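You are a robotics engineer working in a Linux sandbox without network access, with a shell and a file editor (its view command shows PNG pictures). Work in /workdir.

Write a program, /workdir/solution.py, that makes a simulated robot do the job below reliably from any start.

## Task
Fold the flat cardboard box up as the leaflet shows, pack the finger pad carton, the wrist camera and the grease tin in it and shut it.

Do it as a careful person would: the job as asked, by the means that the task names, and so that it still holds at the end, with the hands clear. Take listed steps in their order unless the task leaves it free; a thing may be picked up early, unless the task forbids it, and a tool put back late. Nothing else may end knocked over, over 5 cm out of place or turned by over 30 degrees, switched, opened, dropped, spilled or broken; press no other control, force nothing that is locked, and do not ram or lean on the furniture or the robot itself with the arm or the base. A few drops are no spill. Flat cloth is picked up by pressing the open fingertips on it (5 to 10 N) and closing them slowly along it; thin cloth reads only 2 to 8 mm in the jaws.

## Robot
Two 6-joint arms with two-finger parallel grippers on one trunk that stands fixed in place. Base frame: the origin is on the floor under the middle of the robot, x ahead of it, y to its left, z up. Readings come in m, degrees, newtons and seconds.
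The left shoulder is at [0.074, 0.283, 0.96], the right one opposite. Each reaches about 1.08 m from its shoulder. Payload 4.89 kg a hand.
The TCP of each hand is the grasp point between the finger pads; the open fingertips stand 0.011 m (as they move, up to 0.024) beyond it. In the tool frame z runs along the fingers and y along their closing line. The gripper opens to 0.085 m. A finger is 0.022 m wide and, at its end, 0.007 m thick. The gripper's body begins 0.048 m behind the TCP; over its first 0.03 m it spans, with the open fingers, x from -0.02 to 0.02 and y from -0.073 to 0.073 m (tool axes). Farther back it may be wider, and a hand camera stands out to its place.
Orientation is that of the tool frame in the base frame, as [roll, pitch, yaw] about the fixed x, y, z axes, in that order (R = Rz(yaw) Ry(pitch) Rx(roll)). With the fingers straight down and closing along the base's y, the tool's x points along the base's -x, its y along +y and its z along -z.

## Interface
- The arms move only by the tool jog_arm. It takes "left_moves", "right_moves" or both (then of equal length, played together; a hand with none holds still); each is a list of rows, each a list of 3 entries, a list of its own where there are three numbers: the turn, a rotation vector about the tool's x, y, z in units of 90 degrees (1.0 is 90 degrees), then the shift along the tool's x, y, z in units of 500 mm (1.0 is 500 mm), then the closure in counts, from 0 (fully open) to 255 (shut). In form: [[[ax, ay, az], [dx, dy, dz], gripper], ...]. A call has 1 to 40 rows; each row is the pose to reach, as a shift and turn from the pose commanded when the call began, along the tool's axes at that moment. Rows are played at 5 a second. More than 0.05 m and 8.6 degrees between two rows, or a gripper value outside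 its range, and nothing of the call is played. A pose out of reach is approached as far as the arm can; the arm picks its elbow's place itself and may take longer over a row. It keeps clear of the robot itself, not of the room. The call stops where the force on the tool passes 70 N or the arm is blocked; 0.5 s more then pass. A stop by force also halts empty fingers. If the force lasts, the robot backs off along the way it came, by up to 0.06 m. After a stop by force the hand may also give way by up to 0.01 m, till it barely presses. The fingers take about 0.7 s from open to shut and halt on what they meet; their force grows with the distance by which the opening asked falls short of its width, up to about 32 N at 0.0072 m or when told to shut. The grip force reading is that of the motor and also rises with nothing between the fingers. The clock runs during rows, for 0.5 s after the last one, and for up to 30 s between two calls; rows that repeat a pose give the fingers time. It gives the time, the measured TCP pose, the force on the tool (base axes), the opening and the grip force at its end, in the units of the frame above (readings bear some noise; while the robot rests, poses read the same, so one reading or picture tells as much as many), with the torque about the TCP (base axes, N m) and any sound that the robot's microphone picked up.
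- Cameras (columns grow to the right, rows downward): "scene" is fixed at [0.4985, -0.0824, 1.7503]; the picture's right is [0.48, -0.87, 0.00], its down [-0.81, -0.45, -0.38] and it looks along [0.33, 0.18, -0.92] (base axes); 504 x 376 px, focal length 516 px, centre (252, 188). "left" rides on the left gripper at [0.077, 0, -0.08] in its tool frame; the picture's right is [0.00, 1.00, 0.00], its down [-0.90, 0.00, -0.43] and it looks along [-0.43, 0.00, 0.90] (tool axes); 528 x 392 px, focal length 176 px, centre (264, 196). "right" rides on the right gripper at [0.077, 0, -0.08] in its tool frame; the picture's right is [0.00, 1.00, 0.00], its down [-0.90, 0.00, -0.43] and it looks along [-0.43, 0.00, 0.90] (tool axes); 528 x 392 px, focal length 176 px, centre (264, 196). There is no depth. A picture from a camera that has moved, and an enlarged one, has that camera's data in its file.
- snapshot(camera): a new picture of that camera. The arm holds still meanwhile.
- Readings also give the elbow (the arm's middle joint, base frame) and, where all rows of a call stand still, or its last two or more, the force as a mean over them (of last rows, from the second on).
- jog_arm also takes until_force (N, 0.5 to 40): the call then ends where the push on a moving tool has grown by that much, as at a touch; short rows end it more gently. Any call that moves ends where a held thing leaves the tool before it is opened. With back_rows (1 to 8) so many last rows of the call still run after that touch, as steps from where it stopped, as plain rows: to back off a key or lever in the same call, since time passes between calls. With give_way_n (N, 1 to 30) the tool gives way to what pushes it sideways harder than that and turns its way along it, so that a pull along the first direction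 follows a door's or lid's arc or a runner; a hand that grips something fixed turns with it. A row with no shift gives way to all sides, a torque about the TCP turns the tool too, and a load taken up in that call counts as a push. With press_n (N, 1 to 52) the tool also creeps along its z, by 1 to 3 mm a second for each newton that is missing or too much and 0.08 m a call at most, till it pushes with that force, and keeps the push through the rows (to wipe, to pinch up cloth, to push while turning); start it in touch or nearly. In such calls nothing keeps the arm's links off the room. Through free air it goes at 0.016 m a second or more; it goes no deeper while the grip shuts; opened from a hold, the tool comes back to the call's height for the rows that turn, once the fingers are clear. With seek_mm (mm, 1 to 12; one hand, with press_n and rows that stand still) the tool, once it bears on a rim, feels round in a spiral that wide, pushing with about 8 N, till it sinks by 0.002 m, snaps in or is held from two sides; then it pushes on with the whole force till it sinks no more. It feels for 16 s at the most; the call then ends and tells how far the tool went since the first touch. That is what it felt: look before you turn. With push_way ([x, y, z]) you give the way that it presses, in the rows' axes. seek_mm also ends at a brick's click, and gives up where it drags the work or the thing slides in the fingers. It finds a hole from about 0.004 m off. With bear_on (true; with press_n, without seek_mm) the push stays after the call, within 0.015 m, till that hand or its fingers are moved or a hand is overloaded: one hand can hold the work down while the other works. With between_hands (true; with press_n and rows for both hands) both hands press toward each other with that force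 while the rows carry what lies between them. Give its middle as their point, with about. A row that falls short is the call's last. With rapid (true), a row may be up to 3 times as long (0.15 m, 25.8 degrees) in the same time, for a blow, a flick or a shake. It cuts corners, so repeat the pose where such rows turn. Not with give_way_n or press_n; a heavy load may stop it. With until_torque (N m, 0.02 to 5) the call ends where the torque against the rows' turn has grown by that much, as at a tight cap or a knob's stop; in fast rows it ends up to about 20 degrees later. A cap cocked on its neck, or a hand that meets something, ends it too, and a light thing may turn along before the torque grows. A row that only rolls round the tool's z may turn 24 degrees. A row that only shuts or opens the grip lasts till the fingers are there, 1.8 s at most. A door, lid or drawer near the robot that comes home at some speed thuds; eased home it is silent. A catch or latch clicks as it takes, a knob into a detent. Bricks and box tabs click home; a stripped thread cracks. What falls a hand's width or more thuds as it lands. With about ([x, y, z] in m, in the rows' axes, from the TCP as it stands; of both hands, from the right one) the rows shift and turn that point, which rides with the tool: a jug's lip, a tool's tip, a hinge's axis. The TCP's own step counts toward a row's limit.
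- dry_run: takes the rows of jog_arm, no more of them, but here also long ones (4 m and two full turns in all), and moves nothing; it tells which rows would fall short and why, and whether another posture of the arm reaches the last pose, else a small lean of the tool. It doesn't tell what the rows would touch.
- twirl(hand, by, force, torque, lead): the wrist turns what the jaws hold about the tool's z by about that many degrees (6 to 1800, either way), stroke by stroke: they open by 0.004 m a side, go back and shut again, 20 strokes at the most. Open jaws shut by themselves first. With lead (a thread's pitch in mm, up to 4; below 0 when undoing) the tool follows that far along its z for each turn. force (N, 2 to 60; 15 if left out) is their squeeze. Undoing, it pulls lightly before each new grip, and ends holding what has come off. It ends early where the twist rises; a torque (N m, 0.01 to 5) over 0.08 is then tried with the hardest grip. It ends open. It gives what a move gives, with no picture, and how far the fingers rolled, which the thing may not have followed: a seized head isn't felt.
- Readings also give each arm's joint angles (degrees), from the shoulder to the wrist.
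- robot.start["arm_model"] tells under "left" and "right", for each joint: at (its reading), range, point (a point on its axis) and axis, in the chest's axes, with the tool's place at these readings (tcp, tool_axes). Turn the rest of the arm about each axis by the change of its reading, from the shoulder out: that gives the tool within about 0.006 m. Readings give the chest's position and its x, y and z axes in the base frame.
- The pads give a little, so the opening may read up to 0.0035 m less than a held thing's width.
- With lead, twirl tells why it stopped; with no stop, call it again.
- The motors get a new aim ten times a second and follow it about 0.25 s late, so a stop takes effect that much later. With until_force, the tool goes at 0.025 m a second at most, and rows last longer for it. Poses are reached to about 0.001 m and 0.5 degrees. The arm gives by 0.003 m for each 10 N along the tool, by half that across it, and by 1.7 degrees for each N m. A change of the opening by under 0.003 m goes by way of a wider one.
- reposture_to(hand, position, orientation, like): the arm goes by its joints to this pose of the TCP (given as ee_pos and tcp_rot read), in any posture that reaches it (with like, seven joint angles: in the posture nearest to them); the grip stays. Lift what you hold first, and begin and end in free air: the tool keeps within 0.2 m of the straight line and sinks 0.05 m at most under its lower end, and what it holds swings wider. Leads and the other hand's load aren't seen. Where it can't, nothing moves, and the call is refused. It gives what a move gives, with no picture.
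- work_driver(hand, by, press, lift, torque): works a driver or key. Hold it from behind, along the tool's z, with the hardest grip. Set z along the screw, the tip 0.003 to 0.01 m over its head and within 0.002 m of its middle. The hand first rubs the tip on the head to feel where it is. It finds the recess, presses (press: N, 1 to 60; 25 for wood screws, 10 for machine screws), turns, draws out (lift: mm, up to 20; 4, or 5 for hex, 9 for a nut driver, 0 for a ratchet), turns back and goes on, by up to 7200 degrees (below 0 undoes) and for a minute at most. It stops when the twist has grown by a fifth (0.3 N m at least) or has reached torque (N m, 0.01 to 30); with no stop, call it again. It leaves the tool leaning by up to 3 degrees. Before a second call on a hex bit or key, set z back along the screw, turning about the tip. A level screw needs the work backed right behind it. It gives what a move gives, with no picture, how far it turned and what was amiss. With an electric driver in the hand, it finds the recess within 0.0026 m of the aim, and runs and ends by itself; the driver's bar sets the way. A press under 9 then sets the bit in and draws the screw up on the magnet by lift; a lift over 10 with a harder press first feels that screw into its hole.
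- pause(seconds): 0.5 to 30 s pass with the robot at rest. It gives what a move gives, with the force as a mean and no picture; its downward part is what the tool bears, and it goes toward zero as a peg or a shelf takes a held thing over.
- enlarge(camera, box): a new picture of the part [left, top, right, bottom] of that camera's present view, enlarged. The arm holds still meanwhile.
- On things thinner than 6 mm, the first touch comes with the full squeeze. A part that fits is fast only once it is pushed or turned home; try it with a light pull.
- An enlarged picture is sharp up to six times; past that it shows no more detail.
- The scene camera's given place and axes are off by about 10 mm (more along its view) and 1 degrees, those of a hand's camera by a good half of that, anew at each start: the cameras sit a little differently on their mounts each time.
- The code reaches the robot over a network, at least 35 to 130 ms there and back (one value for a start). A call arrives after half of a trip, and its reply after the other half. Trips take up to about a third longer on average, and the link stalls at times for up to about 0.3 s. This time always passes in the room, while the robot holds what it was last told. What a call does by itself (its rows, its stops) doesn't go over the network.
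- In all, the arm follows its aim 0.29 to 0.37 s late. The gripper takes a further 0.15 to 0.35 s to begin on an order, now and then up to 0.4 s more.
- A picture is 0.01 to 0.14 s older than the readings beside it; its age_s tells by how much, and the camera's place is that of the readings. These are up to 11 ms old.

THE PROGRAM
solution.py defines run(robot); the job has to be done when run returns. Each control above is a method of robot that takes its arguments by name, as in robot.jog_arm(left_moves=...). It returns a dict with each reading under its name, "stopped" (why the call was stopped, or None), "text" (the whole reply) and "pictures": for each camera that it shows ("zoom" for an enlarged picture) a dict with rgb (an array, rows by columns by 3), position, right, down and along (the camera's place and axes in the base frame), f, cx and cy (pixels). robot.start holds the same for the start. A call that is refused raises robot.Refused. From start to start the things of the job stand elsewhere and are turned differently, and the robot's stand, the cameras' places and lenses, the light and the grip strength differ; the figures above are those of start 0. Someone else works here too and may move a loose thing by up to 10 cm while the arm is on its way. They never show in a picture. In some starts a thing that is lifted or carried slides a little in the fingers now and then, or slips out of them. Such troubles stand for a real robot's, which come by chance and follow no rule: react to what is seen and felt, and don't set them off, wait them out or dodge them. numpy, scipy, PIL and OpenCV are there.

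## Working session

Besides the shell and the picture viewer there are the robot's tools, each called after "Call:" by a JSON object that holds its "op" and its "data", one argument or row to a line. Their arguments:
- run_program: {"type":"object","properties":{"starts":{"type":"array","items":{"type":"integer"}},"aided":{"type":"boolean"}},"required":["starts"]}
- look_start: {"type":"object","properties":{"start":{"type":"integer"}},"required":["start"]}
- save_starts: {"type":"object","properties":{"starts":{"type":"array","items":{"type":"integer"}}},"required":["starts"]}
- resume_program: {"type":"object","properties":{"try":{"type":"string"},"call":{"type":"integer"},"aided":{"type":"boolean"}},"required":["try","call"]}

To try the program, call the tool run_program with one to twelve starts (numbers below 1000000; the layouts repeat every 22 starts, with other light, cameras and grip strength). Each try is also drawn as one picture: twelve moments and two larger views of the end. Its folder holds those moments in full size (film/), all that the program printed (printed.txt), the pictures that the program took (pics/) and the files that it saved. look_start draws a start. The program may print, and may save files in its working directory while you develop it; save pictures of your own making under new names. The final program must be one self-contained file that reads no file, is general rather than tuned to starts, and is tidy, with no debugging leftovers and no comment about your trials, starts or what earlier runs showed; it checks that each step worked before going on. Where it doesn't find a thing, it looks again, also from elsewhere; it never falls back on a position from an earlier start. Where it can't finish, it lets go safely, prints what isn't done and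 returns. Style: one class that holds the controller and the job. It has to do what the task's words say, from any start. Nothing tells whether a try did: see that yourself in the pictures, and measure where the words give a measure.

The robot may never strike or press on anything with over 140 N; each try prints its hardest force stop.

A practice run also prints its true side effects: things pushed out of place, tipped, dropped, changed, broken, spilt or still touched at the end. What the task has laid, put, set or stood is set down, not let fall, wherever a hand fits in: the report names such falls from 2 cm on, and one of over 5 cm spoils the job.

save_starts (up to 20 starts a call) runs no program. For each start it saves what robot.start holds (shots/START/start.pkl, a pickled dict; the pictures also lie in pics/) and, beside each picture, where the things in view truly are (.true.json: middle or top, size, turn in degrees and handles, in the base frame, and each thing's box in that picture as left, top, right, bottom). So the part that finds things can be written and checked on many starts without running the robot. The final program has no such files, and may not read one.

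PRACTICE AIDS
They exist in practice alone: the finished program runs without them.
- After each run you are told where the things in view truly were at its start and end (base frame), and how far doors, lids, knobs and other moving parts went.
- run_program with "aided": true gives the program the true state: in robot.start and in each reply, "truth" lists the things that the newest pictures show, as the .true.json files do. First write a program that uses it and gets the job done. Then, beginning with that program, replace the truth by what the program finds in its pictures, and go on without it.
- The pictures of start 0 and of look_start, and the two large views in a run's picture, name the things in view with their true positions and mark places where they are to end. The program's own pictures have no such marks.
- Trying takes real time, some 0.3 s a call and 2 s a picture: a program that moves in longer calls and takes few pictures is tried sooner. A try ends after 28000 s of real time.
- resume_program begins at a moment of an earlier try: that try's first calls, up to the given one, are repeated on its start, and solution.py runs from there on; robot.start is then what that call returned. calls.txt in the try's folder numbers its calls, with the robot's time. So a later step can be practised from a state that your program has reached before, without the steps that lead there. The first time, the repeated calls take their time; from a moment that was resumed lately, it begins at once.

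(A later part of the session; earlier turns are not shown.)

```bash
cd /workdir && cat src/20_vision.py
```

```text
    # ------------------------------------------------------------ seeing

    def photograph(self, camera):
        """A new view: the picture's colours, the camera's pose, and which pixels the arms leave clear."""
        picture = self.robot.snapshot(camera=camera)['pictures'][camera]
        rgb = cv2.GaussianBlur(np.float32(picture['rgb']), (0, 0), 0.8)
        red, green, blue = np.moveaxis(np.log(rgb + 4), -1, 0)
        view = {'camera': camera, 'rgb': rgb, 'f': picture['f'], 'centre': np.array([picture['cx'], picture['cy']]) - 0.5,
                'given': pose(picture['position'], np.column_stack([picture[k] for k in ('right', 'down', 'along')])),
                'hues': np.stack([(red - blue) / 2, green - (red + blue) / 2, green])}
        self.mount(view, self.mounts[camera])
        height, width = green.shape
        pixels = np.stack(np.meshgrid(np.arange(1.5, width, 4), np.arange(1.5, height, 4)), -1)
        rays = unit(np.dstack([(pixels - view['centre']) / view['f'], np.ones(pixels.shape[:2])])) @ view['eye'][:3, :3].T
        clear = np.ones(pixels.shape[:2], bool)
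        for hand in HANDS:
            centres, radii = self.body(hand)
            offsets = centres - view['eye'][:3, 3]
            distances = np.linalg.norm(offsets, axis=1)
            cones = np.arcsin(np.minimum(1.15 * radii / distances, 1)) + 0.015
            clear &= (rays @ unit(offsets).T < np.cos(cones))[..., distances > 0.06].all(-1)
        view['clear'] = cv2.resize(np.float32(clear), (width, height), interpolation=cv2.INTER_NEAREST)
        if self.place is not None:
            self.sort_colours(view)
        return view

    @staticmethod
    def mount(view, error):
        """Corrects the given pose of a view's camera by the error of its mount (shift, turn)."""
        view['eye'] = view['given'] @ pose(error[:3], Rotation.from_rotvec(error[3:]).as_matrix())

    def sort_colours(self, view):
        """Tells the colours of a view apart by how they differ from the table's in the same picture."""
        spots = GRID[::2, ::2].reshape(-1, 3)
        if self.table is None:
            spots = spots[np.linalg.norm(spots - carry(lying(self.place), [0.07 * Y]), axis=1) < 0.3]
        else:
            spots = spots[inset(self.table, spots) > 0.01]
        pixels = project(view, spots)
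        hues = np.array([sample(hue, pixels) for hue in view['hues']])
        bare = (sample(view['clear'], pixels) > 0.99) & (hues[0] < 0.18) & (hues[1] > 0.11)
        bare &= hues[1] >= np.percentile(hues[1, bare], 30) if bare.any() else False
        usual = np.median(hues[:, bare], axis=1) if bare.sum() > 20 else np.array([0.03, 0.17, 4.4])
        warm, green, light = view['hues'] - np.float32(usual)[:, None, None]
        view['table warmth'] = usual[0]
        view['card'] = ramp(warm, 0.12, 0.22) * ramp(warm, 0.75, 0.6)
        view['table'] = (ramp(green, -0.08, -0.05) * ramp(warm, 0.1, 0.07) * ramp(warm + green, -0.13, -0.08)
                         * ramp(light, -0.9, -0.7))
        view['paper'] = ramp(green, -0.06, -0.09) * ramp(light, -0.1, 0.1)
        view['orange'] = ramp(warm, 0.35, 0.55) * ramp(warm - green, 0.3, 0.45)
        view['yellow'] = ramp(green, 0.4, 0.6) * ramp(warm - green, 0.4, 0.3)
        view['blue'] = ramp(warm, -0.1, -0.25) * ramp(light, -1.0, -0.7)
        view['black'] = ramp(light, -0.3, -0.7) * ramp(abs(warm), 0.25, 0.15) * ramp(green, -0.02, -0.07)

    def search_box(self, views, middle, span):
        """The rough place of the box: card where its panels are and none just round them."""
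        inside = panel_points(self.bends, 0.04)
        outline = panel_points(self.bends, 0.008)
        around = lattice(np.arange(-0.18, 0.19, 0.02), np.arange(-0.24, 0.4, 0.02), [0])
        distances = np.linalg.norm(around[:, None, :2] - outline[:, :2], axis=-1).min(1)
        around = around[(distances > 0.008) & (distances < 0.03)]
        clues = []
        for view in views:
            card = view['card'] if 'card' in view else ramp(view['hues'][0], 0.2, 0.27)
            evidence = cv2.GaussianBlur((2 * card - 1) * view['clear'], (0, 0), 1.5)
            clues += [(view, evidence, inside), (view, -evidence, around)]
        return best_place(clues, middle, span, (0.04, 0.04, 12))[0]

    @staticmethod
    def find_edges(view, place, bends, reach):
        """Looks for the box's outline up to `reach` pixels from where it is expected.

        Gives, for each find, the panel's number, the point on the flat panel, the outline's normal in the
        picture and how far along that the edge lies; then the number of points that were in sight."""
        mask, frames, found, in_sight = silhouette(view, place, bends, 2), panel_frames(bends), [], 0
        tint = view['rgb'][..., 0] - np.float32(np.exp(2 * view['table warmth'])) * view['rgb'][..., 2]
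        steps = np.arange(-reach - 4, reach + 4.1, 0.5)
        for number, (name, (*_, corners)) in enumerate(PANELS.items()):
            frame = lying(place) @ frames[name]
            points, ways = rim(corners, 0.006)
            middle, along, above = (project(view, carry(frame, points + shift)) for shift in (0, ways * 1e-3, Z * 1e-3))
            across = unit(along - middle + 1e-9)[:, ::-1] * (1, -1)
            for normals in (across, -across):
                outer = points + Z * CARD / 2 * np.sign(((above - middle) * normals).sum(1))[:, None]
                pixels = project(view, carry(frame, outer))
                line = pixels[:, None] + normals[:, None] * np.array([-3, -1.5, 1.5, 3, 5])[:, None]
                covered = sample(mask, 2 * line) > 0.5
                keep = covered[:, :2].all(1) & ~covered[:, 2:].any(1) & (sample(view['clear'], line) > 0.99).all(1)
                in_sight += keep.sum()
                for point, pixel, normal in zip(outer[keep], pixels[keep], normals[keep]):
                    line = pixel + steps[:, None] * normal
                    drop = np.convolve(sample(view['card'], line), [-0.2] * 5 + [0] * 7 + [0.2] * 5, 'valid')
                    at = np.argmax(drop - 0.02 * abs(steps[8:-8]))
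                    profile = sample(tint, line[at + 1:at + 16] if drop[at] > 0.7 else line[:0])
                    if len(profile) and profile[:3].mean() > profile[-3:].mean() + 5:
                        share = np.clip((profile[3:-3] - profile[-3:].mean()) / (profile[:3].mean() - profile[-3:].mean()), 0, 1)
                        found.append([number, *point, *normal, pixel @ normal + steps[at + 8] + (share.sum() - 4.5) / 2])
        return np.reshape(found, (-1, 7)), in_sight

    def fit_box(self, views, place, reaches=(8, 3), calibrate=False):
        """Fits the box's place and its loose creases to its outline in the views.

        With `calibrate` the errors of the cameras' mounts are fitted too. Gives the place, the creases and the
        share of the outline in sight that was found where the fit puts it."""
        loose = [name for name in self.bends if not self.is_locked(name)]
        cameras = list(self.mounts) if calibrate else []
        start = np.concatenate([place, [self.bends[name] for name in loose], np.zeros(6 * len(cameras))])
        spread = np.array([0.02, 0.02, 5] + [12 if name in self.worked else 1.5 for name in loose]
                          + ([0.01] * 3 + [0.02] * 3) * len(cameras))

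        def unpack(change):
            values = start + change * spread
            mounts = dict(zip(cameras, values[3 + len(loose):].reshape(-1, 6)))
            for view in views if calibrate else []:
                self.mount(view, mounts[view['camera']])
            return values[:3], {**self.bends, **dict(zip(loose, values[3:]))}, mounts

        def misses(change, edges):
            place, bends, _ = unpack(change)
            frames = panel_frames(bends)
            frames = lying(place) @ np.array([frames[name] for name in PANELS])
            return np.concatenate([
                (project(view, carry(frames[found[:, 0].astype(int)], found[:, None, 1:4])[:, 0]) * found[:, 4:6]).sum(1)
                - found[:, 6] for view, (found, _) in zip(views, edges)])

        change = np.concatenate([np.zeros(3 + len(loose))] + [self.mounts[camera] for camera in cameras]) / spread
        for reach in reaches:
            place, bends, _ = unpack(change)
            edges = [self.find_edges(view, place, bends, reach) for view in views]
            change = least_squares(lambda c: np.append(misses(c, edges), c), change, loss='soft_l1',
                                   f_scale=reach / 8, max_nfev=12).x
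        share = (abs(misses(change, edges)) < 1.2).sum() / max(sum(count for _, count in edges), 30)
        place, bends, mounts = unpack(change)
        self.mounts.update(mounts)
        return place, bends, share

    def is_locked(self, name):
        """The rolled front wall holds itself and the sides square."""
        return self.bends.get('inner wall') == 90 and name not in SHUT

    def map_table(self, views):
        """Finds the table's corner by the lid, from the green inside its two edges and none outside."""
        along = np.linspace(0.02, 1, 25)
        inside, outside = (np.r_[lattice(0.9 * along, offsets, [0]), lattice(offsets, 0.45 * along[::2], [0])]
                           for offsets in ([0.01, 0.03, 0.07], [-0.01, -0.03, -0.07]))
        clues = []
        for view in views:
            green = (2 * np.maximum(view['table'], 0.6 * view['card']) - 1) * view['clear']
            clues += [(view, green, inside), (view, -green, outside)]
        middle = np.append(carry(lying(self.place), [(-0.15, 0.4, 0)])[0, :2], self.place[2] - 90)
        place, score = best_place(clues, middle, (0.4, 0.4, 60), (0.03, 0.03, 6))
        if score < 0.25 * len(views):
            raise RuntimeError("the table's edges are not to be seen")
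        self.table = carry(lying(place), [(0, 0, 0), (1.4, 0, 0), (1.4, 0.65, 0), (0, 0.65, 0)])

    def map_easel(self, views):
        """Finds the leaflet's leaning board beyond the far side of the blank, and notes the easel's heights."""
        half, back, height = EASEL
        board = np.array([X, (0, back, height)])
        inside = lattice(np.linspace(-half + 0.008, half - 0.008, 13), [0.03, 0.15, 0.35, 0.6]) @ board
        around = np.r_[lattice(np.linspace(-half, half, 13), [-0.01, -0.025], [0]),
                       lattice([-half - 0.012, half + 0.012], np.linspace(0.02, 0.3, 7)) @ board]
        clues = []
        for view in views:
            ground = (view['table'] - view['paper']) * view['clear']
            clues += [(view, -ground, inside), (view, ground + 0.5 * view['card'] * view['clear'], around)]
        middle = np.append(carry(lying(self.place), [(0.25, 0, 0)])[0, :2], self.place[2] - 90)
        place, score = best_place(clues, middle, (0.3, 0.3, 60), (0.025, 0.025, 10))
        x, y, _ = np.moveaxis(carry(np.linalg.inv(lying(place)), GRID), -1, 0)
        heights = height * np.clip(np.minimum(y / back, (EASEL_DEPTH - y) / (EASEL_DEPTH - back)) + 0.04, 0, 1)
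        self.easel = np.where((abs(x) < half + 0.005) & (score > 0.15 * len(views)), heights, 0)

    def map_ball(self, views):
        """Finds the tennis ball by its yellow; the views that show it largest count most."""
        radius, height = BALL
        points = lattice(*[np.linspace(-radius, radius, 9)] * 3)
        points = points[np.linalg.norm(points, axis=1) < 1.05 * radius] + height * Z
        middle, clues = self.table.mean(0), []
        for view in views:
            yellow = cv2.morphologyEx(view['yellow'], cv2.MORPH_CLOSE, np.ones((7, 7))) * view['clear']
            clues.append((view, yellow * (view['f'] / np.linalg.norm(middle - view['eye'][:3, 3]) / 400) ** 2, points))
        place, score = best_place(clues, middle * (1, 1, 0), (0.72, 0.72, 0), (0.024, 0.024, 1))
        if score > 0.3 and (self.ball is None or np.linalg.norm((place - self.ball)[:2]) > 0.02):
            self.ball = lying(place)[:3, 3]

    def hidden(self, view):
        """Where the box, the ball and its dish show in a view, as a mask."""
        mask = silhouette(view, self.place, self.bends)
        if self.ball is not None:
            points = [self.ball + radius * swing(X, Y, angle) + z * Z for angle in range(0, 360, 20)
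                      for radius, z in ((DISH[0], 0), (DISH[0] + 0.004, DISH[1]), (BALL[0], sum(BALL)))]
            cv2.fillConvexPoly(mask, cv2.convexHull(np.int32(np.clip(project(view, np.array(points)), -4000, 4000))), 1)
        return mask

    def map_clutter(self, views):
        """Carves the things on the table out of the views: a spot is free if any view sees the table through it."""
        self.map_ball(views)
        box = panel_points(self.bends, 0.008)
        under = np.zeros(GRID.shape[:2], np.uint8)
        under[self.cells(carry(lying(self.place), box[box[:, 2] < 0.07]))] = 1
        standing = (inset(self.table, GRID) > 0.004) & (cv2.dilate(under, np.ones((3, 3))) == 0)
        heights = np.zeros(GRID.shape[:2])
        known = [view['clear'] * (1 - self.hidden(view)) for view in views]
        for level in np.arange(LEVEL / 2, 0.1, LEVEL):
            pixels = [project(view, GRID[standing] + Z * level) for view in views]
            free = np.any([sample(k * v['table'], p) > 0.5 for v, k, p in zip(views, known, pixels)], axis=0)
            seen = np.any([sample(k, p) > 0.99 for k, p in zip(known, pixels)], axis=0)
            standing[standing] = ~free & (seen | (self.clutter[standing] > level))
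            standing = cv2.morphologyEx(np.uint8(standing), cv2.MORPH_OPEN, np.ones((3, 3))) > 0
            heights[standing] = level + LEVEL / 2
        self.clutter = heights

    @staticmethod
    def cells(points):
        index = np.rint((points[..., :2] - GRID[0, 0, :2]) / CELL).astype(int)
        return np.clip(index[..., 0], 0, GRID.shape[0] - 1), np.clip(index[..., 1], 0, GRID.shape[1] - 1)

    def search_thing(self, views, name, middle, span):
        """The place of a thing to pack, and how well it matches there: near 1 where it is seen well.

        The views are merged into a plan of what hides the ground both at the table's height and at the thing's.
        The round tin mirrors the ground in its side, so it is told by the label on its top alone."""
        (length, width, height), colour = THINGS[name]
        half = int((span + 0.06) / 0.002)
        plan = {'eye': pose(np.append(middle, TABLE + 1), np.diag([1, -1, -1])), 'f': 1 / 0.002, 'centre': half}
        offsets = np.arange(-half, half + 1) * 0.002
        spots = np.stack(np.meshgrid(middle[0] + offsets, middle[1] - offsets, [TABLE]), -1)[:, :, 0]
        sums = np.zeros((3,) + spots.shape[:2])
        for view in views:
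            bare = np.maximum(view['table'], cv2.morphologyEx(view['card'], cv2.MORPH_OPEN, np.ones((9, 9))))
            levels = project(view, np.array([spots + 0.003 * Z, spots + height * Z]))
            weight = sample(view['clear'], levels).min(0) * (view['f'] / np.linalg.norm(spots - view['eye'][:3, 3], axis=-1)) ** 2
            coloured = sample(view[colour], levels[1])
            solid = coloured if length == width else 1 - sample(bare, levels).max(0)
            sums += weight * np.array([np.ones_like(weight), solid - 0.5, coloured])
        body, tint = sums[1:] * (inset(self.table, spots) > -0.01) / np.maximum(sums[0], 1e4)
        tint = np.minimum(2.5 * cv2.GaussianBlur(tint, (0, 0), 4), 1)

        def ring(margin):
            if length == width:
                return np.array([swing(X, Y, angle) * (width / 2 - 0.002 + margin) for angle in range(0, 360, 20)])
            return rim(np.array([(-1, -1, 0), (1, -1, 0), (1, 1, 0), (-1, 1, 0)]) * (length / 2 + margin, width / 2 + margin, 0), 0.01)[0]

        soft = cv2.GaussianBlur(body, (0, 0), 1.5)
        clues = [(plan, tint, np.zeros((1, 3))), (plan, soft, np.r_[ring(-0.001), ring(-0.004), ring(-0.01)]),
                 (plan, -soft, np.r_[ring(0.002), ring(0.005), ring(0.011)])]
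        place, _ = best_place(clues, np.append(middle, 0), (span, span, 90 if length > width else 0), (0.012, 0.012, 30))
        checks = (tint, np.zeros((1, 3))), (2 * body, ring(-0.007)), (-2 * body, ring(0.01))
        return place, min(sample(image, project(plan, carry(lying(place), points))).mean() for image, points in checks)

    def track_things(self, views, middle=None, span=0.13):
        """Notes anew where the things to pack lie, as far as the views show them."""
        for name, known in self.things.items():
            if known is not None or middle is not None:
                place, quality = self.search_thing(views, name, middle if known is None else known[:2], span)
                if quality > 0.45:
                    self.things[name] = place

    def map_room(self, without=None):
        """The distance to the nearest obstacle from each cell and level; one thing may be left out."""
        heights, known = self.clutter.copy(), [self.easel]
        for name, place in self.things.items():
            if place is not None:
                beyond = (abs(carry(np.linalg.inv(lying(place)), GRID)) - np.array(THINGS[name][0]) / 2)[..., :2].max(-1)
                heights[beyond < 0.01] = 0
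                known.append(0.02 * (beyond < 0) * (name != without))
        if self.ball is not None:
            out = np.linalg.norm(GRID - self.ball, axis=-1)
            known += [DISH[1] * (out < DISH[0]), (BALL[1] + np.sqrt(abs(BALL[0] ** 2 - out ** 2))) * (out < BALL[0])]
        heights = np.maximum.reduce([heights] + known)
        levels = np.arange(0, 0.42, LEVEL, dtype=np.float32)
        self.room = np.ones((len(levels),) + heights.shape, np.float32)
        for level in levels[levels < heights.max()]:
            flat = cv2.distanceTransform(np.uint8(heights <= level), cv2.DIST_L2, 5) * np.float32(CELL)
            above = np.maximum(levels - level - LEVEL, 0)[:, None, None]
            np.minimum(self.room, flat ** 2 + above ** 2, out=self.room)
        self.room = np.sqrt(self.room)

    def room_at(self, points):
        level = np.clip(np.rint((points[..., 2] - TABLE) / LEVEL).astype(int), 0, len(self.room) - 1)
        return self.room[(level, *self.cells(points))]

    def measure_creases(self, views, names):
        """Finds the angles of creases that best explain the card in the views; the expected ones if they don't tell."""
        evidence = [(2 * view['card'] - 1) * view['clear'] for view in views]

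        def score(bends):
            shown = sum((silhouette(view, self.place, bends) * card).sum() for view, card in zip(views, evidence))
            return shown - 0.6 * sum(abs(bends[name] - self.bends[name]) for name in names)

        options = itertools.product(range(-40, 125, 8), repeat=len(names))
        self.bends = max(({**self.bends, **dict(zip(names, angles))} for angles in options), key=score)

    def viewpoint(self, hand, target, distance, leans, wish):
        """Takes a hand's camera to look at `target`, turned as nearly as `wish` (a score of rotations) has it."""
        ways = [swing(X, Y, angle) for angle in range(0, 360, 20)]
        rotations = np.array([tool(side, lean, way) for lean in leans for way in ways[:18 if lean else 1] for side in ways])
        poses = np.array([pose(target - rotation @ (0.077, 0, distance - 0.08), rotation) for rotation in rotations])
        margins = self.free_margin(hand, poses, 0.0)
        for index in np.argsort(-wish(rotations) - 60 * np.minimum(margins, 0.03))[:40:4]:
            if margins[index] > 0.01 and (route := self.route(hand, self.aim[hand], poses[index], least=0.004)):
                self.move(hand, [(frame, 0.0) for frame in route + route[-1:]])
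                return True
        return False

    def stand_back(self, hand, aside=20):
        """Takes a hand back toward its own side, to where it sees the whole box."""
        frame = lying(self.place)
        target = carry(frame, [0.03 * Y])[0]
        home = unit((ARM_BASE[hand] - target) * (1, 1, 0))
        home = turn(Z, -aside if hand == 'left' else aside) @ home

        def wish(rotations):
            return -2 * rotations[:, :, 2] @ home + 0.3 * rotations[:, :, 0] @ home

        if hand in self.astray and (self.viewpoint(hand, target, 0.5, (30, 42), wish)
                                    or self.viewpoint(hand, target, 0.56, (0, 15, 30), wish)):
            self.astray.remove(hand)

    def overview(self, aside=20):
        """Stands both hands back and takes a picture with each camera."""
        for hand in self.astray:
            self.lift_clear(hand)
        for hand in self.astray * 2:
            self.stand_back(hand, aside)
        return [self.photograph(camera) for camera in self.mounts]

    def find_blank(self):
        """Finds the flat blank; if it doesn't show, the hands rise and spread to look from elsewhere."""
        for spread in (0, 0.1, 0.1, -0.35):
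            for hand in HANDS:
                goal = pose(spread * np.sign(ARM_BASE[hand][1]) * Y) @ self.aim[hand]
                goal[2, 3] = max(goal[2, 3], TABLE + (0.32 if spread else 0))
                if spread:
                    self.move(hand, [(pose(Z * (goal - self.aim[hand])[2, 3]) @ self.aim[hand], WIDE), (goal, WIDE)])
            self.place, self.mounts = None, {camera: np.zeros(6) for camera in self.mounts}
            views = [self.photograph(camera) for camera in self.mounts]
            self.place = self.search_box(views, (0.65, 0, 0), (0.4, 0.6, 180))
            for view in views:
                self.sort_colours(view)
            self.place, _, share = self.fit_box(views, self.place, (14, 8, 4, 3), calibrate=True)
            if share > 0.7:
                return views
        raise RuntimeError('the flat box is not to be found')

    def map_all(self, views):
        self.map_table(views)
        for view in views:
            self.sort_colours(view)
        self.map_easel(views)
        self.ball = None
        self.map_clutter(views)
        self.things = dict.fromkeys(THINGS)
        self.track_things(views, carry(lying(self.place), [-0.35 * Y])[0, :2], 0.4)
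        self.map_room()

    def survey(self):
        """Maps the work place, and calibrates the cameras on the flat blank by seeing it from several sides."""
        for _ in range(3):
            self.map_all(self.find_blank())
            frame, views = lying(self.place), self.overview()
            for hand in HANDS:
                for y, distance, side in ((0.07, 0.36, -X), (0.07, 0.25, Y), (0.07, 0.33, X), (-0.12, 0.3, -Y)):
                    way = frame[:3, :3] @ side
                    if self.viewpoint(hand, carry(frame, [y * Y])[0], distance, (0, 15, 30),
                                      lambda rotations: rotations[:, :, 0] @ way - 2 * rotations[:, 2, 2]):
                        views.append(self.photograph(hand))
                self.stand_back(hand)
            self.place, _, share = self.fit_box(views, self.place, (14, 8, 4, 3, 3), calibrate=True)
            if share > 0.9:
                self.map_all(views)
                return
        raise RuntimeError('the cameras do not agree on where the box is')

    def recognise(self, views, span, together):
        """Measures the box within `span` of its place, and its worked creases, the first so many `together`.

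        Tells whether that explains the views."""
        if span:
            self.place = self.search_box(views, self.place, (span, span, 300 * span))
        self.measure_creases(views, self.worked[:together])
        self.place = self.fit_box(views, self.place, (8,))[0]
        for name in self.worked + self.worked[:-1]:
            self.measure_creases(views, [name])
        self.place, self.bends, share = self.fit_box(views, self.place, (6, 3))
        return share > 0.65

    def look(self):
        """Measures the box and all around it. If it is not as expected, it is searched for, at last from elsewhere."""
        expected = self.place, self.bends
        for aside in (20, 45, 0):
            views = self.overview(aside)
            for span, together in ((0, 0), (0, 2), (0.16, 0), (0.3, 2)):
                if self.recognise(views, span, together):
                    self.worked = []
                    self.map_clutter(views)
                    self.track_things(views)
                    self.map_room()
                    return
                self.place, self.bends = expected
            self.worked += [name for name in self.bends if not self.is_locked(name) and name not in self.worked]
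            self.astray = list(HANDS)
        raise RuntimeError('the box does not look as it should')

    def look_closely(self):
        """Measures the box once more with both hands at it."""
        place, _, share = self.fit_box([self.photograph(hand) for hand in HANDS], self.place, (10, 4, 3))
        if share < 0.5 or np.abs((place - self.place) / (0.012, 0.012, 4)).max() > 1:
            raise RuntimeError('the box has moved')
        self.place = place
```

```bash
cd /workdir && sed -n 1,270p src/40_job.py
```

```text
    # ------------------------------------------------------------ folding

    @staticmethod
    def holds(point, away, *states):
        """Poses for holding the box down at a point, leaning `away`, clear of the card in all its `states`."""
        points = np.concatenate([panel_points(bends) for bends in states])
        leans = [(lean, turn(Z, angle) @ away) for lean in (15, 28) for angle in (0, 45, -45, 90, -90)]
        return clear_of(points, [tip(np.append(point, CARD), tool(turn(Z, angle) @ way, lean, way))
                                 for angle in (0, 90, -90) for lean, way in leans])

    def is_bent(self, name, least):
        return self.bends.get(name, 0) >= least

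    def expect(self, bends):
        """Notes where creases that are being worked should come to rest; the next look measures them."""
        self.bends.update(bends)
        self.worked = [name for name in bends if not self.is_locked(name)]

    def crease_step(self, name, before, along, hold_at, farthest, rests):
        """Lifts a flat panel by its edge and bends it to `farthest`, from where the card springs back to `rests`."""
        _, hinge, outward, corners = PANELS[name]
        length = ((corners - hinge) @ outward).max()
        holds = self.holds(hold_at, -outward, before, {**before, name: 90}, {**before, name: farthest})
        ways = []
        for side in (outward, -outward):
            edge = Edge(hinge + along, outward, length, tool(side))
            sweep = sweep_path(edge, farthest)
            keys = [at_edge(edge, 0.013), sweep[len(sweep) // 4], sweep[len(sweep) // 2 + 3]]
            ways += [(partial(self.crease, hand, hold, edge, sweep, name, rests),
                      [phase(hand, keys, hold, backed=(*hold_at, 0))])
                     for hold in holds for hand in HANDS]
        return Step(f'folding the {name}', ways, lambda: self.is_bent(name, rests[name] - 20) or self.is_raised())

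    def crease(self, hand, hold, edge, sweep, name, rests):
        self.hold(OTHER[hand], hold, 40)
        self.bends = {name: angle for name, angle in self.bends.items() if name not in ('back wall', 'lid')}
        if self.is_bent(name, 15):
            self.hover(hand, sweep[0], 0)
        else:
            self.lift_edge(hand, edge, name, 56)
        self.expect(rests)
        self.follow(hand, sweep)

    def lift_edge(self, hand, edge, name, angle):
        """Pushes a fingertip against the edge of a flat panel, and carries it up by friction."""
        self.hover(hand, at_edge(edge, 0.008), 0.035)
        self.follow(hand, [at_edge(edge, 0.008, height=0.005)] * 2)
        height, bite = 0.0006, 0.005  # if the finger does not feel the table, it may still have to pass over its edge
        if self.follow(hand, [at_edge(edge, 0.008, height=-0.0015)], 0.002, until_force=3):
            height = self.tcp(hand)[2, 3] - finger_reach(0) - TABLE - 0.0006
            if height > 0.0012:
                raise RuntimeError('the finger came down on the card')
        else:
            self.follow(hand, [at_edge(edge, 0.01, height=0.003), at_edge(edge, 0.008, height=height)])
        self.expect({name: 0.4 * angle})
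        self.follow(hand, [at_edge(edge, -bite, height=height)], 0.003)
        lack = 10 - self.force(hand) @ edge.outward
        if lack > 1.5:
            bite += min(lack / 2700, 0.004)
            self.follow(hand, [at_edge(edge, -bite, height=height)], 0.003)
        arc = [at_edge(edge, -bite, a, height) for a in range(2, angle + 1, 2)]
        self.follow(hand, arc[:28])
        caught = self.force(hand) @ edge.outward > 2.5
        self.follow(hand, arc[28:] + [at_edge(edge, 0.013, height=(edge.length - bite) * np.sin(np.radians(angle)))], 0.008)
        if not caught:
            raise RuntimeError('the edge slipped off the finger')

    def ear_step(self, side, end, before):
        """Turns an ear in, round the end of its upright side."""
        name, sx, sy = f'{side} {end} ear', SIDES[side], ENDS[end]
        holds = self.holds((0, -sy * 0.05), -sy * Y, before, {**before, name: 150})
        ways = []
        for lean, camera in itertools.product((10, 20), (sy * Y, sx * X, -sx * X, -sy * Y)):
            path = ear_path(sx, sy, tool(camera, lean, sy * Y))
            ways += [(partial(self.fold_ear, hand, hold, path, name), [phase(hand, path[:37:12], hold)])
                     for hold in holds for hand in HANDS]
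        return Step(f'folding the {name}', ways, partial(self.is_bent, name, 52))

    def fold_ear(self, hand, hold, path, name):
        self.hold(OTHER[hand], hold, 25)
        self.hover(hand, path[0], 0.06)
        if self.follow(hand, path[:1], 0.01, until_force=5):
            raise RuntimeError('the finger came down on the ear')
        side = PANELS[name][0]
        self.expect({side: self.bends[side], name: 83})
        self.follow(hand, path[1:], 0.02)

    def square_step(self, side, before):
        """Pushes a side upright again that has leant out while its ears were turned in."""
        name, outward = f'{side} side', SIDES[side] * X
        ways = []
        for way, camera in itertools.product((-Y, Y), (outward, -outward)):
            path = [tip(outward * x + 0.035 * (way + Z), tool(camera, 12, way), lead=-outward) for x in (0.128, 0.091, 0.125)]
            ways += [(partial(self.square, hand, hold, path, name), [phase(hand, path[:2], hold)])
                     for hold in self.holds((-0.02 * outward - 0.01 * way)[:2], -unit(outward + way), before) for hand in HANDS]
        title = f'squaring the {name}'
        return Step(title, ways, lambda: self.is_bent(name, 79 - 2 * self.tries[title]))

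    def square(self, hand, hold, path, name):
        self.hold(OTHER[hand], hold, 30)
        self.hover(hand, path[0], 0.04)
        self.expect({name: 82})
        self.follow(hand, path, 0.005)

    def front_step(self, before):
        """Raises the front wall, rolls its inner half over the ears and presses its tabs into the floor's slots."""
        holds = self.holds((0, 0.04), Y, before)
        ways = []
        for sx, camera in itertools.product((-1, 1), (-Y, Y)):
            edge = Edge(-0.143 * Y + CARD / 2 * Z, -Y, 0.0535, tool(camera))
            stretched, _, pinching = paths = roll_paths(sx)
            keys = [at_edge(edge, 0.013), shifted(stretched[0], 0.05 * Z), stretched[0], stretched[30], stretched[-7], pinching[-1]]
            pinch = tip((sx * 0.05, -0.0833, 0.02), tool(sx * X, 12, sx * X), 0.011)
            lean_to = unit(15 * Y - 12 * sx * X)
            for lean, press_camera in itertools.product((19, 28), (Y, -sx * X)):
                press = tip((-sx * 0.045, -0.081, WALL), tool(press_camera, lean, lean_to))
                ways += [(partial(self.roll_front, hand, hold, edge, paths, pinch, press),
                          [phase(hand, keys, hold), phase(OTHER[hand], [press], pinch)])
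                         for hold in holds for hand in HANDS]
        return Step('rolling the front wall', ways, partial(self.is_locked, 'front wall'))

    def roll_front(self, hand, hold, edge, paths, pinch, press):
        stretched, curled, pinching = paths
        roll = curled if self.is_bent('front wall', 35) and self.is_bent('inner wall', 50) else stretched
        self.hold(OTHER[hand], hold, 35)
        if not (self.is_bent('front wall', 15) or self.is_bent('inner wall', 20)):
            self.lift_edge(hand, edge, 'inner wall', 75)
        self.hover(hand, roll[0], 0)
        self.expect({'front wall': 52, 'inner wall': 67, 'wall top': 30})
        self.follow(hand, roll, 0.015)
        for waypoint in pinching:
            self.follow(hand, [waypoint] * 3)
        self.follow(hand, [(pinching[-1][0], 0.03), (pinch[0], 0.03)])
        self.seat_tabs(hand, press)

    def seat_tabs(self, hand, press):
        """One hand pinches the rolled wall, ever more tightly, while the other presses on its top till the tabs click."""
        other, self.heard = OTHER[hand], ''
        self.grip(hand, 0.009)
        self.move(other, [(pose(0.075 * Z) @ self.aim[other], 0.0)], 0.02)
        self.travel(other, *self.placed([shifted(press, 0.018 * Z)]))
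        for width, forces in ((0.009, (20, 32)), (0.0055, (30, 46)), (0.0, (35, 52))):
            if self.heard.count('click') < 2:
                self.grip(hand, width)
                if self.follow(other, [shifted(press, -0.006 * Z)], 0.002, until_force=5):
                    for force in forces:
                        self.press(other, force)
                self.follow(other, [shifted(press, 0.016 * Z)])
        self.grip(hand, 0.03)
        if 'click' not in self.heard:
            raise RuntimeError('the tabs did not click into their slots')
        self.expect(TRAY)

    def raise_step(self, before):
        """Takes the lid by its flap and swings it up, which creases the back wall."""
        holds = self.holds((0, -0.03), -Y, before)
        ways = []
        for camera in (X, -X):
            path = raise_path(camera)
            ways += [(partial(self.raise_lid, hand, hold, path), [phase(hand, [path[k] for k in (0, 6, 22, 38)], hold)])
                     for hold in holds for hand in HANDS]
        return Step('raising the lid', ways, self.is_raised)

    def is_raised(self):
        return self.lid_angle() > 20

    def lid_angle(self):
        """How far the lid's end stands raised, seen from the foot of the back wall."""
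        _, y, z = carry(panel_frames(self.bends)['lid'], [PANELS['flap'][1]])[0] - PANELS['back wall'][1]
        return np.degrees(np.arctan2(z, y))

    def raise_lid(self, hand, hold, path):
        self.hold(OTHER[hand], hold, 30)
        self.hover(hand, path[0], 0.05)
        self.follow(hand, path[:7] + path[6:7] * 4, 0.015)
        if self.reading[f'{hand}_grip_force'] < 5 or self.reading[f'{hand}_opening'] > 0.012:
            self.grip(hand, 0.05)
            raise RuntimeError('the flap is not between the fingers')
        self.expect({'back wall': 24, 'lid': 12, 'flap': 48})
        self.follow(hand, path[7:], 0.02)
        self.grip(hand, 0.05)
        self.move(hand, [(self.aim[hand] @ pose(-0.06 * Z), 0.05)], 0.02)

    # ------------------------------------------------------------ packing

    def pack_step(self, name):
        hand = min(HANDS, key=lambda hand: np.linalg.norm(ARM_BASE[hand] - self.whereabouts(name)))
        keys = [[tip(0.03 * way + 0.005 * Z, tool(side), 0.05) for way in (X, -X, Y, -Y)] for side in (-X, Y, -Y, X)]
        ways = [(partial(self.pack, name), [phase(hand, waypoints)]) for waypoints in keys] * TRIES
        return Step(f'packing the {name}', ways, lambda: name in self.packed)

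    def whereabouts(self, name):
        """Where a thing lies or, if that isn't known, the part of the table beyond the box's front."""
        place = self.things.get(name)
        return carry(lying(self.place), [-0.35 * Y])[0] if place is None else lying(place)[:3, 3]

    def hunt(self, name):
        """Looks for a thing from above several parts of the table, till it is found."""
        first = self.whereabouts(name)
        along = unit(self.table[1] - self.table[0])
        for target in (first, lying(self.place)[:3, 3], first - 0.2 * along, first + 0.15 * along, first - 0.4 * along):
            hand = min(HANDS, key=lambda hand: np.linalg.norm(ARM_BASE[hand] - target))
            if self.viewpoint(hand, target, 0.33, (0, 15, 30), lambda rotations: -rotations[:, 2, 2]):
                place, quality = self.search_thing([self.photograph(hand), self.photograph('scene')], name, target[:2], 0.3)
                self.stand_back(hand)
                if quality > 0.45:
                    self.things[name] = place
                    return
        raise RuntimeError(f'the {name} is not to be found')

    def plan_carry(self, name):
        """How to take a thing to the box or, if the hand must lean far to reach it, first to a nearer spot.

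        None if no hand can grip it where it lies."""
        (length, width, _), _ = THINGS[name]
        frame, box = lying(self.things[name]), panel_points(self.bends, 0.008)
        around = carry(np.linalg.inv(frame) @ lying(self.place), box)
        self.map_room(without=name)
        options = []
        for hand, heading, lean in itertools.product(HANDS, range(0, 360, 15 if length == width else 90), range(-48, 41, 8)):
            span, across = (length, width) if heading % 180 else (width, length)
            grasp = grasp_pose(swing(X, Y, heading), lean, span), min(span + 0.024, WIDE)
            poses = frame @ np.array([grasp[0] @ pose(-back * Z) for back in (0, 0.035, 0.07)] + [pose(0.085 * Z) @ grasp[0]])
            margin = self.margin(hand, poses, grasp[1])[0].min()
            if margin > -0.004 and (margin := min(margin, hand_gap(around, grasp, 0), 0.008)) > -0.006:
                options.append((100 * margin - abs(lean) / 100 - 8 * (span - width), hand, grasp, lean, span, across))
        options.sort(key=lambda option: -option[0])
        for direct in (True, False):
            for _, hand, grasp, lean, span, across in [option for option in options if abs(option[3]) <= 24 or not direct][:8]:
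                drop = self.plan_drop(hand, lean, span, across, box) if direct else self.plan_fetch(hand, grasp, name)
                if drop is not None and self.route(hand, pose(0.02 * Z) @ frame @ grasp[0],
                                                   pose(0.08 * Z) @ lying(self.place) @ drop, span, CARRY_HEIGHTS):
                    return Carry(hand, *grasp, span, drop, direct)
        return None

    def plan_drop(self, hand, lean, span, across, box):
        """The TCP's pose for setting a thing down on a free spot of the floor, as far into a corner as the fingers fit."""
        taken = [lattice(*np.linspace(low, high, 7).T, [0.012, 0.022]) for low, high in self.packed.values()]
        obstacles = np.concatenate([box[box[:, 2] > 0.01]] + taken)
        best, best_score = None, -np.inf
        for side in (X, -X, Y, -Y):
            half = (abs(side) * across + abs(np.cross(side, Z)) * span)[:2] / 2
            for spot in lattice(np.arange(-0.048, 0.049, 0.008), np.arange(-0.044, 0.053, 0.008)):
                low, high = spot - half, spot + half
                if abs(spot).sum() + 0.03 < best_score or (low < FLOOR_ROOM[0]).any() or (high > FLOOR_ROOM[1]).any() or any(
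                        np.maximum(low - other[1], other[0] - high).max() < 0.008 for other in self.packed.values()):
                    continue
                drop = pose(np.append(spot, CARD)) @ grasp_pose(side, lean, span)
                room = hand_gap(obstacles, (drop, span + 0.009), 0)
                margin = self.margin(hand, lying(self.place) @ np.array([drop, pose(0.085 * Z) @ drop]), span)[0].min()
                score = abs(spot).sum() + 10 * min(room, 0.001) + min(margin, 0.02)
                if room > -0.004 and margin > 0.004 and score > best_score:
                    best, best_score = drop, score
        return best

    def plan_fetch(self, hand, grasp, name):
        """The TCP's pose, in the box's frame, for setting a thing down on the nearest free spot in easy reach."""
        shifts = lattice(np.arange(-0.5, 0.5, 0.02), np.arange(-0.5, 0.5, 0.02), [0, -30, 30])
        frames = lying(self.things[name] + shifts[np.argsort(np.linalg.norm(shifts * (1, 1, 0.001), axis=1))][1:])
        spots, box = frames[:, :3, 3], carry(lying(self.place), panel_points(self.bends, 0.03))
        frames = frames[(np.linalg.norm((spots - ARM_BASE[hand])[:, :2], axis=1) < 0.84) & (inset(self.table, spots) > 0.06)
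                        & (self.room_at(spots) > 0.07) & (np.linalg.norm(spots[:, None] - box, axis=-1).min(1) > 0.08)]
        for frame in frames:
            if self.free_margin(hand, np.array([frame @ grasp[0], pose(0.085 * Z) @ frame @ grasp[0]]), grasp[1]).min() > 0.004:
                return np.linalg.inv(lying(self.place)) @ frame @ grasp[0]
        return None

    def plan_drag(self, name):
        """A hand, its waypoint on a thing's top, and a clear shift that brings the thing nearer and into the open."""
        length, width, height = THINGS[name][0]
```

```bash
cd /workdir && sed -n 270,500p src/40_job.py
```

```text
        length, width, height = THINGS[name][0]
        frame, box = lying(self.things[name]), carry(lying(self.place), panel_points(self.bends, 0.02))
        outline = carry(frame, lattice(np.linspace(-0.5, 0.5, 5) * length, np.linspace(-0.5, 0.5, 4) * width, [0.005]))
        ways = [swing(X, Y, angle) for angle in range(0, 360, 15)]
        shifts = np.array([way * far for way in ways for far in (0.03, 0.05, 0.07, 0.1, 0.14, 0.18, 0.24)])
        swept = outline + shifts[:, None, None] * np.linspace(0.1, 1, 12)[:, None, None]
        least = min(0.004, self.room_at(outline).min())
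        shifts = shifts[(self.room_at(swept).min((1, 2)) >= least) & (inset(self.table, swept).min((1, 2)) > 0.005)
                        & (np.linalg.norm(swept[:, -1, :, None] - box, axis=-1).min((1, 2)) > 0.03)]
        goals = frame[:3, 3] + shifts
        reach = np.min([np.linalg.norm(goals - base, axis=1) for base in ARM_BASE.values()], axis=0)
        costs = np.maximum(reach, 0.9) - np.minimum(self.room_at(goals), 0.08) + 0.05 * np.linalg.norm(shifts, axis=1)
        spots = [frame[:3, 3]] + list(carry(frame, lattice([0.014 - length / 2, length / 2 - 0.014], [0.014 - width / 2, 0, width / 2 - 0.014], [0]))) * (length > width)
        for spot in spots:
            poses = np.array([tip(spot + height * Z, tool(turn(Z, angle) @ way, lean, way), lead=way * lean)[0]
                              for lean in range(0, 61, 6) for way in ways for angle in (90, -90, 180, 0)])
            room = {hand: np.minimum(*[self.free_margin(hand, pose(rise * Z) @ poses, 0.0) for rise in (0, 0.04)]) for hand in HANDS}
            for shift, hand in itertools.product(shifts[np.argsort(costs)[:40]], HANDS):
                if len(free := poses[room[hand] > -0.002]):
                    margins = np.min([self.free_margin(hand, pose(t * shift) @ free, 0.0) for t in np.linspace(0, 1, 5)], axis=0)
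                    if margins.max() > -0.002:
                        return hand, (free[np.argmax(np.minimum(margins, 0.008))], 0.0), shift
        raise RuntimeError(f'no hand can get at the {name}')

    def drag(self, name):
        """Draws a thing that cannot be gripped where it lies to a better spot, with the fingertips on its top."""
        hand, waypoint, shift = self.plan_drag(name)
        self.stand_back(OTHER[hand])
        self.travel(hand, shifted(waypoint, 0.04 * Z))
        planned = self.things[name]
        place = self.spot_thing(hand, name, planned[:2])
        if np.linalg.norm((place - planned)[:2]) > 0.008:
            return
        if not self.move(hand, [shifted(waypoint, (place - planned) * (1, 1, 0) - 0.012 * Z)], 0.003, until_force=2):
            raise RuntimeError(f'the fingers did not find the {name}')
        start = self.aim[hand]
        rows = [(start, 0.0)] * 4 + [(pose(t * shift) @ start, 0.0) for t in (0.01, 0.03, 0.06, 0.1, 1)]
        self.move(hand, rows, 0.008, press_n=5, push_way=(-start[2, :3]).tolist())
        self.move(hand, [(pose(0.06 * Z) @ self.aim[hand], 0.0)], 0.01)
        self.spot_thing(hand, name, (place + shift / 2)[:2])

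    def spot_thing(self, hand, name, middle):
        """Notes where a hand's camera sees a thing near `middle`, and gives that place."""
        place, quality = self.search_thing([self.photograph(hand)], name, middle, 0.13)
        self.things[name] = place if quality > 0.4 else None
        if self.things[name] is None:
            raise RuntimeError(f'the {name} is not where it was')
        return place

    def pack(self, name):
        """Picks a thing up and sets it down where planned or, if that fails on the way, back where it lay."""
        if (plan := self.approach(name)) is None:
            return self.note_packed(name) or self.drag(name)
        hand = plan.hand
        frame = lying(self.things[name]) @ pose(Z * CARD * self.is_inside(self.things[name])) @ plan.grasp
        self.move(hand, [(frame @ pose(-0.04 * Z), plan.opening)], 0.01)
        if self.move(hand, [(frame, plan.opening)], 0.005, until_force=6):
            raise RuntimeError(f'the fingers came down on the {name}')
        self.grip(hand, 0.0)
        self.check_held(hand, name, plan.opening)
        self.move(hand, [(pose(0.02 * Z) @ frame, 0.0)], 0.008)
        self.check_held(hand, name, plan.opening)
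        self.things[name] = None
        try:
            self.travel(hand, *self.placed([(pose(0.08 * Z) @ plan.drop, 0.0)]), held=plan.span)
            self.check_held(hand, name, plan.opening)
            if plan.direct:
                self.look_closely()
            if self.follow(hand, [(pose(0.012 * Z) @ plan.drop, 0.0)], 0.01, until_force=5):
                raise RuntimeError(f'the {name} met something on its way down')
        except RuntimeError:
            if self.is_holding(hand):
                self.travel(hand, (pose(0.03 * Z) @ frame, 0.0), held=plan.span)
                self.set_down(hand, name, frame)
            raise
        frame = lying(self.place) @ plan.drop
        self.set_down(hand, name, frame)
        place, quality = self.search_thing([self.photograph(hand)], name, frame[:2, 3], 0.03)
        if quality < 0.25:
            place = place_of(frame @ np.linalg.inv(plan.grasp))
        self.things[name] = place
        self.note_packed(name)

    def note_packed(self, name):
        """Counts a thing as packed, and tells so, if it lies on the box's floor out of the way of the wings and flap."""
        length, width, _ = THINGS[name][0]
        frame = np.linalg.inv(lying(self.place)) @ lying(self.things[name])
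        half = abs(frame[:2, :2]) @ (length / 2, width / 2) if length > width else width / 2
        low, high = frame[:2, 3] - half, frame[:2, 3] + half
        if (low > FLOOR_ROOM[0] - 0.007).all() and (high < FLOOR_ROOM[1] + 0.007).all():
            self.packed[name] = low, high
            del self.things[name]
        return name in self.packed

    def approach(self, name):
        """Takes the open hand over a thing, following it if it was moved. Gives the plan for carrying it, if any."""
        if self.things[name] is None:
            self.hunt(name)
        length, width, _ = THINGS[name][0]
        for _ in range(4):
            if (plan := self.plan_carry(name)) is None:
                return None
            hand, planned = plan.hand, self.things[name]
            self.stand_back(OTHER[hand])
            self.travel(hand, (lying(planned) @ plan.grasp @ pose(-0.07 * Z), plan.opening))
            place = self.spot_thing(hand, name, planned[:2])
            place[2] = planned[2] + ((place[2] - planned[2] + 90) % 180 - 90) * (length > width)
            if np.abs((place - planned) / (0.012, 0.012, 12)).max() < 1:
                return plan
        raise RuntimeError(f'the {name} does not stay where it is')

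    def set_down(self, hand, name, frame):
        """Lowers what a hand holds till it bears, near the TCP pose `frame`, lets go and rises."""
        self.move(hand, [(pose(-0.004 * Z) @ frame, 0.0)], 0.002, until_force=3)
        self.check_held(hand, name, 0.03)
        self.grip(hand, self.reading[f'{hand}_opening'] + 0.01)
        self.move(hand, [(pose(0.085 * Z) @ self.aim[hand], self.width[hand])], 0.015)
        self.grip(hand, WIDE)

    def is_inside(self, place):
        return inset(PANELS['floor'][3], carry(np.linalg.inv(lying(self.place)), [lying(place)[:3, 3]]))[0] > 0.015

    def is_holding(self, hand):
        return self.width[hand] == 0 and self.reading[f'{hand}_opening'] > 0.012

    def check_held(self, hand, name, width):
        if not self.is_holding(hand):
            self.grip(hand, width)
            raise RuntimeError(f'the {name} is not between the fingers')

    # ------------------------------------------------------------ shutting

    def shut_step(self):
        """One hand swings the lid over and backs the box; the other tucks the flap in and presses the lid home."""
        ways = []
        for first_lean, front_camera, camera, lean in itertools.product((25, 16), (-Y, -X, X), (X, -X), (35, 45)):
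            swinging, bring_over, lower = shut_paths(camera, first_lean)
            keys = [shifted(swinging(28), 0.06 * Y + 0.07 * Z)] + [swinging(angle) for angle in (28, 55, 95)] + bring_over[13::12]
            hold = tip((0, -0.083, WALL), tool(front_camera, lean, -Y))
            tuck = partial(tip, rotation=tool(front_camera, 15, -Y), lead=Y)
            ways += [(partial(self.shut, hand, hold, tuck, swinging, bring_over, lower),
                      [phase(hand, keys, hold)] +
                      [phase(OTHER[hand], [tuck((0, -0.13, 0.05)), tuck((0, -0.055, 0.06))], back) for back in lower[::15]])
                     for hand in HANDS]
        return Step('shutting the lid', ways, self.is_shut)

    def shut(self, hand, hold, tuck, swinging, bring_over, lower):
        other, first = OTHER[hand], min(self.lid_angle() - 1, 93)
        behind = shifted(swinging(first), 0.022 * Y - 0.008 * Z)
        self.hold(other, hold, 10)
        self.hover(hand, shifted(behind, 0.038 * Y), 0.08)
        if self.follow(hand, [behind], 0.02, until_force=5):
            raise RuntimeError('the hand came down on the lid')
        self.expect({'back wall': 55, 'lid': 50, 'flap': 55})
        self.follow(hand, [swinging(angle) for angle in np.arange(first, 96, 2.5)] + bring_over, 0.02)
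        self.follow(other, [shifted(hold, 0.008 * Z), shifted(hold, 0.01 * Z - 0.02 * Y), tuck((0, -0.135, 0.06))])
        self.follow(hand, lower[:1], 0.003)
        self.follow(other, [tuck((0, -0.115, 0.035))])
        self.follow(other, [tuck((0, -0.089, 0.035))], 0.004)
        self.follow(other, [tuck((0, -0.125, 0.045)), tuck((0, -0.12, 0.1))])
        self.follow(other, [tuck((0, y, z)) for y, z in ((-0.095, 0.088), (-0.086, 0.076), (-0.072, 0.062))], 0.004)
        self.follow(hand, lower[1:])
        self.follow(other, [tuck((0, y, z)) for y, z in ((-0.09, 0.064), (-0.09, 0.1), (-0.055, 0.1))])
        caught = self.follow(other, [tuck((0, -0.058, WALL + 0.003))], 0.003, until_force=20)
        self.move(hand, [(self.aim[hand] @ pose(-0.05 * Z), WIDE)], 0.01)
        if caught:
            raise RuntimeError('the lid does not go down')
        self.bends.update(SHUT)
        self.worked = ['back wall', 'lid', 'flap']

    def is_shut(self):
        return self.is_bent('lid', 174 - self.bends.get('back wall', 0))

    # ------------------------------------------------------------ the job

    def steps(self):
        """The leaflet's steps, each planned for the shape that the box has by then."""
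        steps, bends = [], {}
        for side, sx in SIDES.items():
            rests = {f'{side} side': 82, f'{side} front ear': -34, f'{side} back ear': -34}
            steps.append(self.crease_step(f'{side} side', bends, 0 * Y, (-sx * 0.035, 0), 172, rests))
            bends = {**bends, **rests}
        for end, side in itertools.product(ENDS, SIDES):
            steps.append(self.ear_step(side, end, bends))
            bends = {**bends, f'{side} {end} ear': 83}
        steps += [self.square_step(side, bends) for side in SIDES] + [self.front_step(bends)]
        bends = {**bends, **TRAY}
        for side, sx in SIDES.items():
            steps.append(self.crease_step(f'{side} wing', bends, 0.237 * Y, (-sx * 0.03, 0.225), 176, {f'{side} wing': 90}))
            bends = {**bends, f'{side} wing': 90}
        steps.append(self.crease_step('flap', bends, 0 * X, (0, 0.21), 116, {'flap': 59}))
        steps.append(self.raise_step({**bends, 'flap': 59}))
        return steps + [self.pack_step(name) for name in THINGS] + [self.shut_step()]

    def attempt(self, steps):
        """Tries the first of the steps, and looks what has come of it."""
        name = steps[0].name
        if self.tries[name] == TRIES:
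            raise RuntimeError(f'{name} fails again and again')
        self.tries[name] += 1
        try:
            self.make_room(steps)()
        except (RuntimeError, self.robot.Refused) as error:
            print(f'{name}: {error}')
        self.look()

    def run(self):
        undone = [Step('folding, packing and shutting the box', [], None)]
        try:
            self.survey()
            steps = self.steps()
            while undone := [step for step in steps if not step.done()]:
                self.attempt(undone)
            print('The box is folded, packed and shut.')
        except (RuntimeError, self.robot.Refused) as error:
            print(f'Stopped: {error}. Not done: ' + ', '.join(step.name for step in undone))
            for hand in self.astray:
                self.lift_clear(hand)


def run(robot):
    BoxPacker(robot).run()
```

```bash
cd /workdir && cat tools/pv.py; ls runs/039_start44 | head -30; sed -n 402,432p runs/039_start44/calls.txt | cut -c1-220
```

```text
"views from a run's pictures: pv.mk(run, statecall) -> b ; pv.view(b, run, '511_right')"
import sys;sys.path.insert(0,'/workdir/tools')
from st import *
S=load();np.set_printoptions(precision=2,suppress=True,linewidth=200)
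class Pic:
    def __init__(s): s.start=Still(0).start
    def snapshot(s,camera): return {'pictures':{camera:s.p}}
def mk(run,call):
    b=S.BoxPacker(Pic());b.__dict__.update(state('/workdir/runs/%s/s%04d.txt'%(run,call)));b.map_room();return b
def view(b,run,name,width=S.WIDE):
    f='/workdir/runs/%s/pics/%s'%(run,name);p=json.load(open(f+'.json'));p['rgb']=cv2.imread(f+'.png')[...,::-1];b.robot.p=p;c=name.split('_')[1]
    far=S.pose(np.array([0.3,0.9,1.3]),S.tool(-S.X));bodies={h:far for h in S.HANDS}
    if c!='scene':
        Rc=np.column_stack([p[k] for k in('right','down','along')]);Rt=np.column_stack([(0,1,0),(-.9026,0,-.4305),(-.4305,0,.9026)]);R=Rc@Rt.T
        bodies[c]=S.pose(np.array(p['position'])-R@(.077,0,-.08),R)
    b.body=lambda h:S.arm_body(h,bodies[h],width)[:2]
    return b.photograph(c)
def pics(run):
    "call number -> picture name"
    c=[int(l.split()[0]) for l in open('/workdir/runs/%s/calls.txt'%run) if 'snapshot' in l]
    p=sorted((f[:-4] for f in os.listdir('/workdir/runs/%s/pics'%run) if f.endswith('png') and not f.startswith('000')),key=lambda f:int(f.split('_')[0]))
    return dict(zip(c,p))
calls.txt
film
film.png
log.txt
pics
printed.txt
s0026.txt
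s0054.txt
s0098.txt
s0122.txt
s0146.txt
s0170.txt
s0194.txt
s0216.txt
s0238.txt
s0292.txt
s0320.txt
s0348.txt
s0377.txt
s0402.txt
s0430.txt
s0453.txt
s0476.txt
s0499.txt
s0522.txt
s0545.txt
s0568.txt
s0591.txt
solution.py
v0003_cal.pkl
402 912.4 s snapshot
403 923.9 s jog_arm
404 925.4 s jog_arm
405 926.3 s jog_arm
406 926.4 s snapshot
407 932.5 s jog_arm
408 933.8 s jog_arm
409 934.8 s jog_arm
410 934.8 s snapshot
411 936.3 s jog_arm
412 938.9 s jog_arm
413 941.5 s jog_arm
414 942.9 s jog_arm
415 949.9 s jog_arm
416 951.0 s jog_arm
417 952.0 s jog_arm
418 952.0 s snapshot
419 952.1 s snapshot
420 960.7 s jog_arm
421 962.0 s jog_arm
422 963.0 s jog_arm
423 967.0 s jog_arm
424 968.8 s jog_arm
425 970.7 s jog_arm
426 972.6 s jog_arm
427 979.7 s jog_arm
428 979.7 s snapshot
429 979.8 s snapshot
430 979.9 s snapshot
431 986.8 s jog_arm
432 986.9 s snapshot
```

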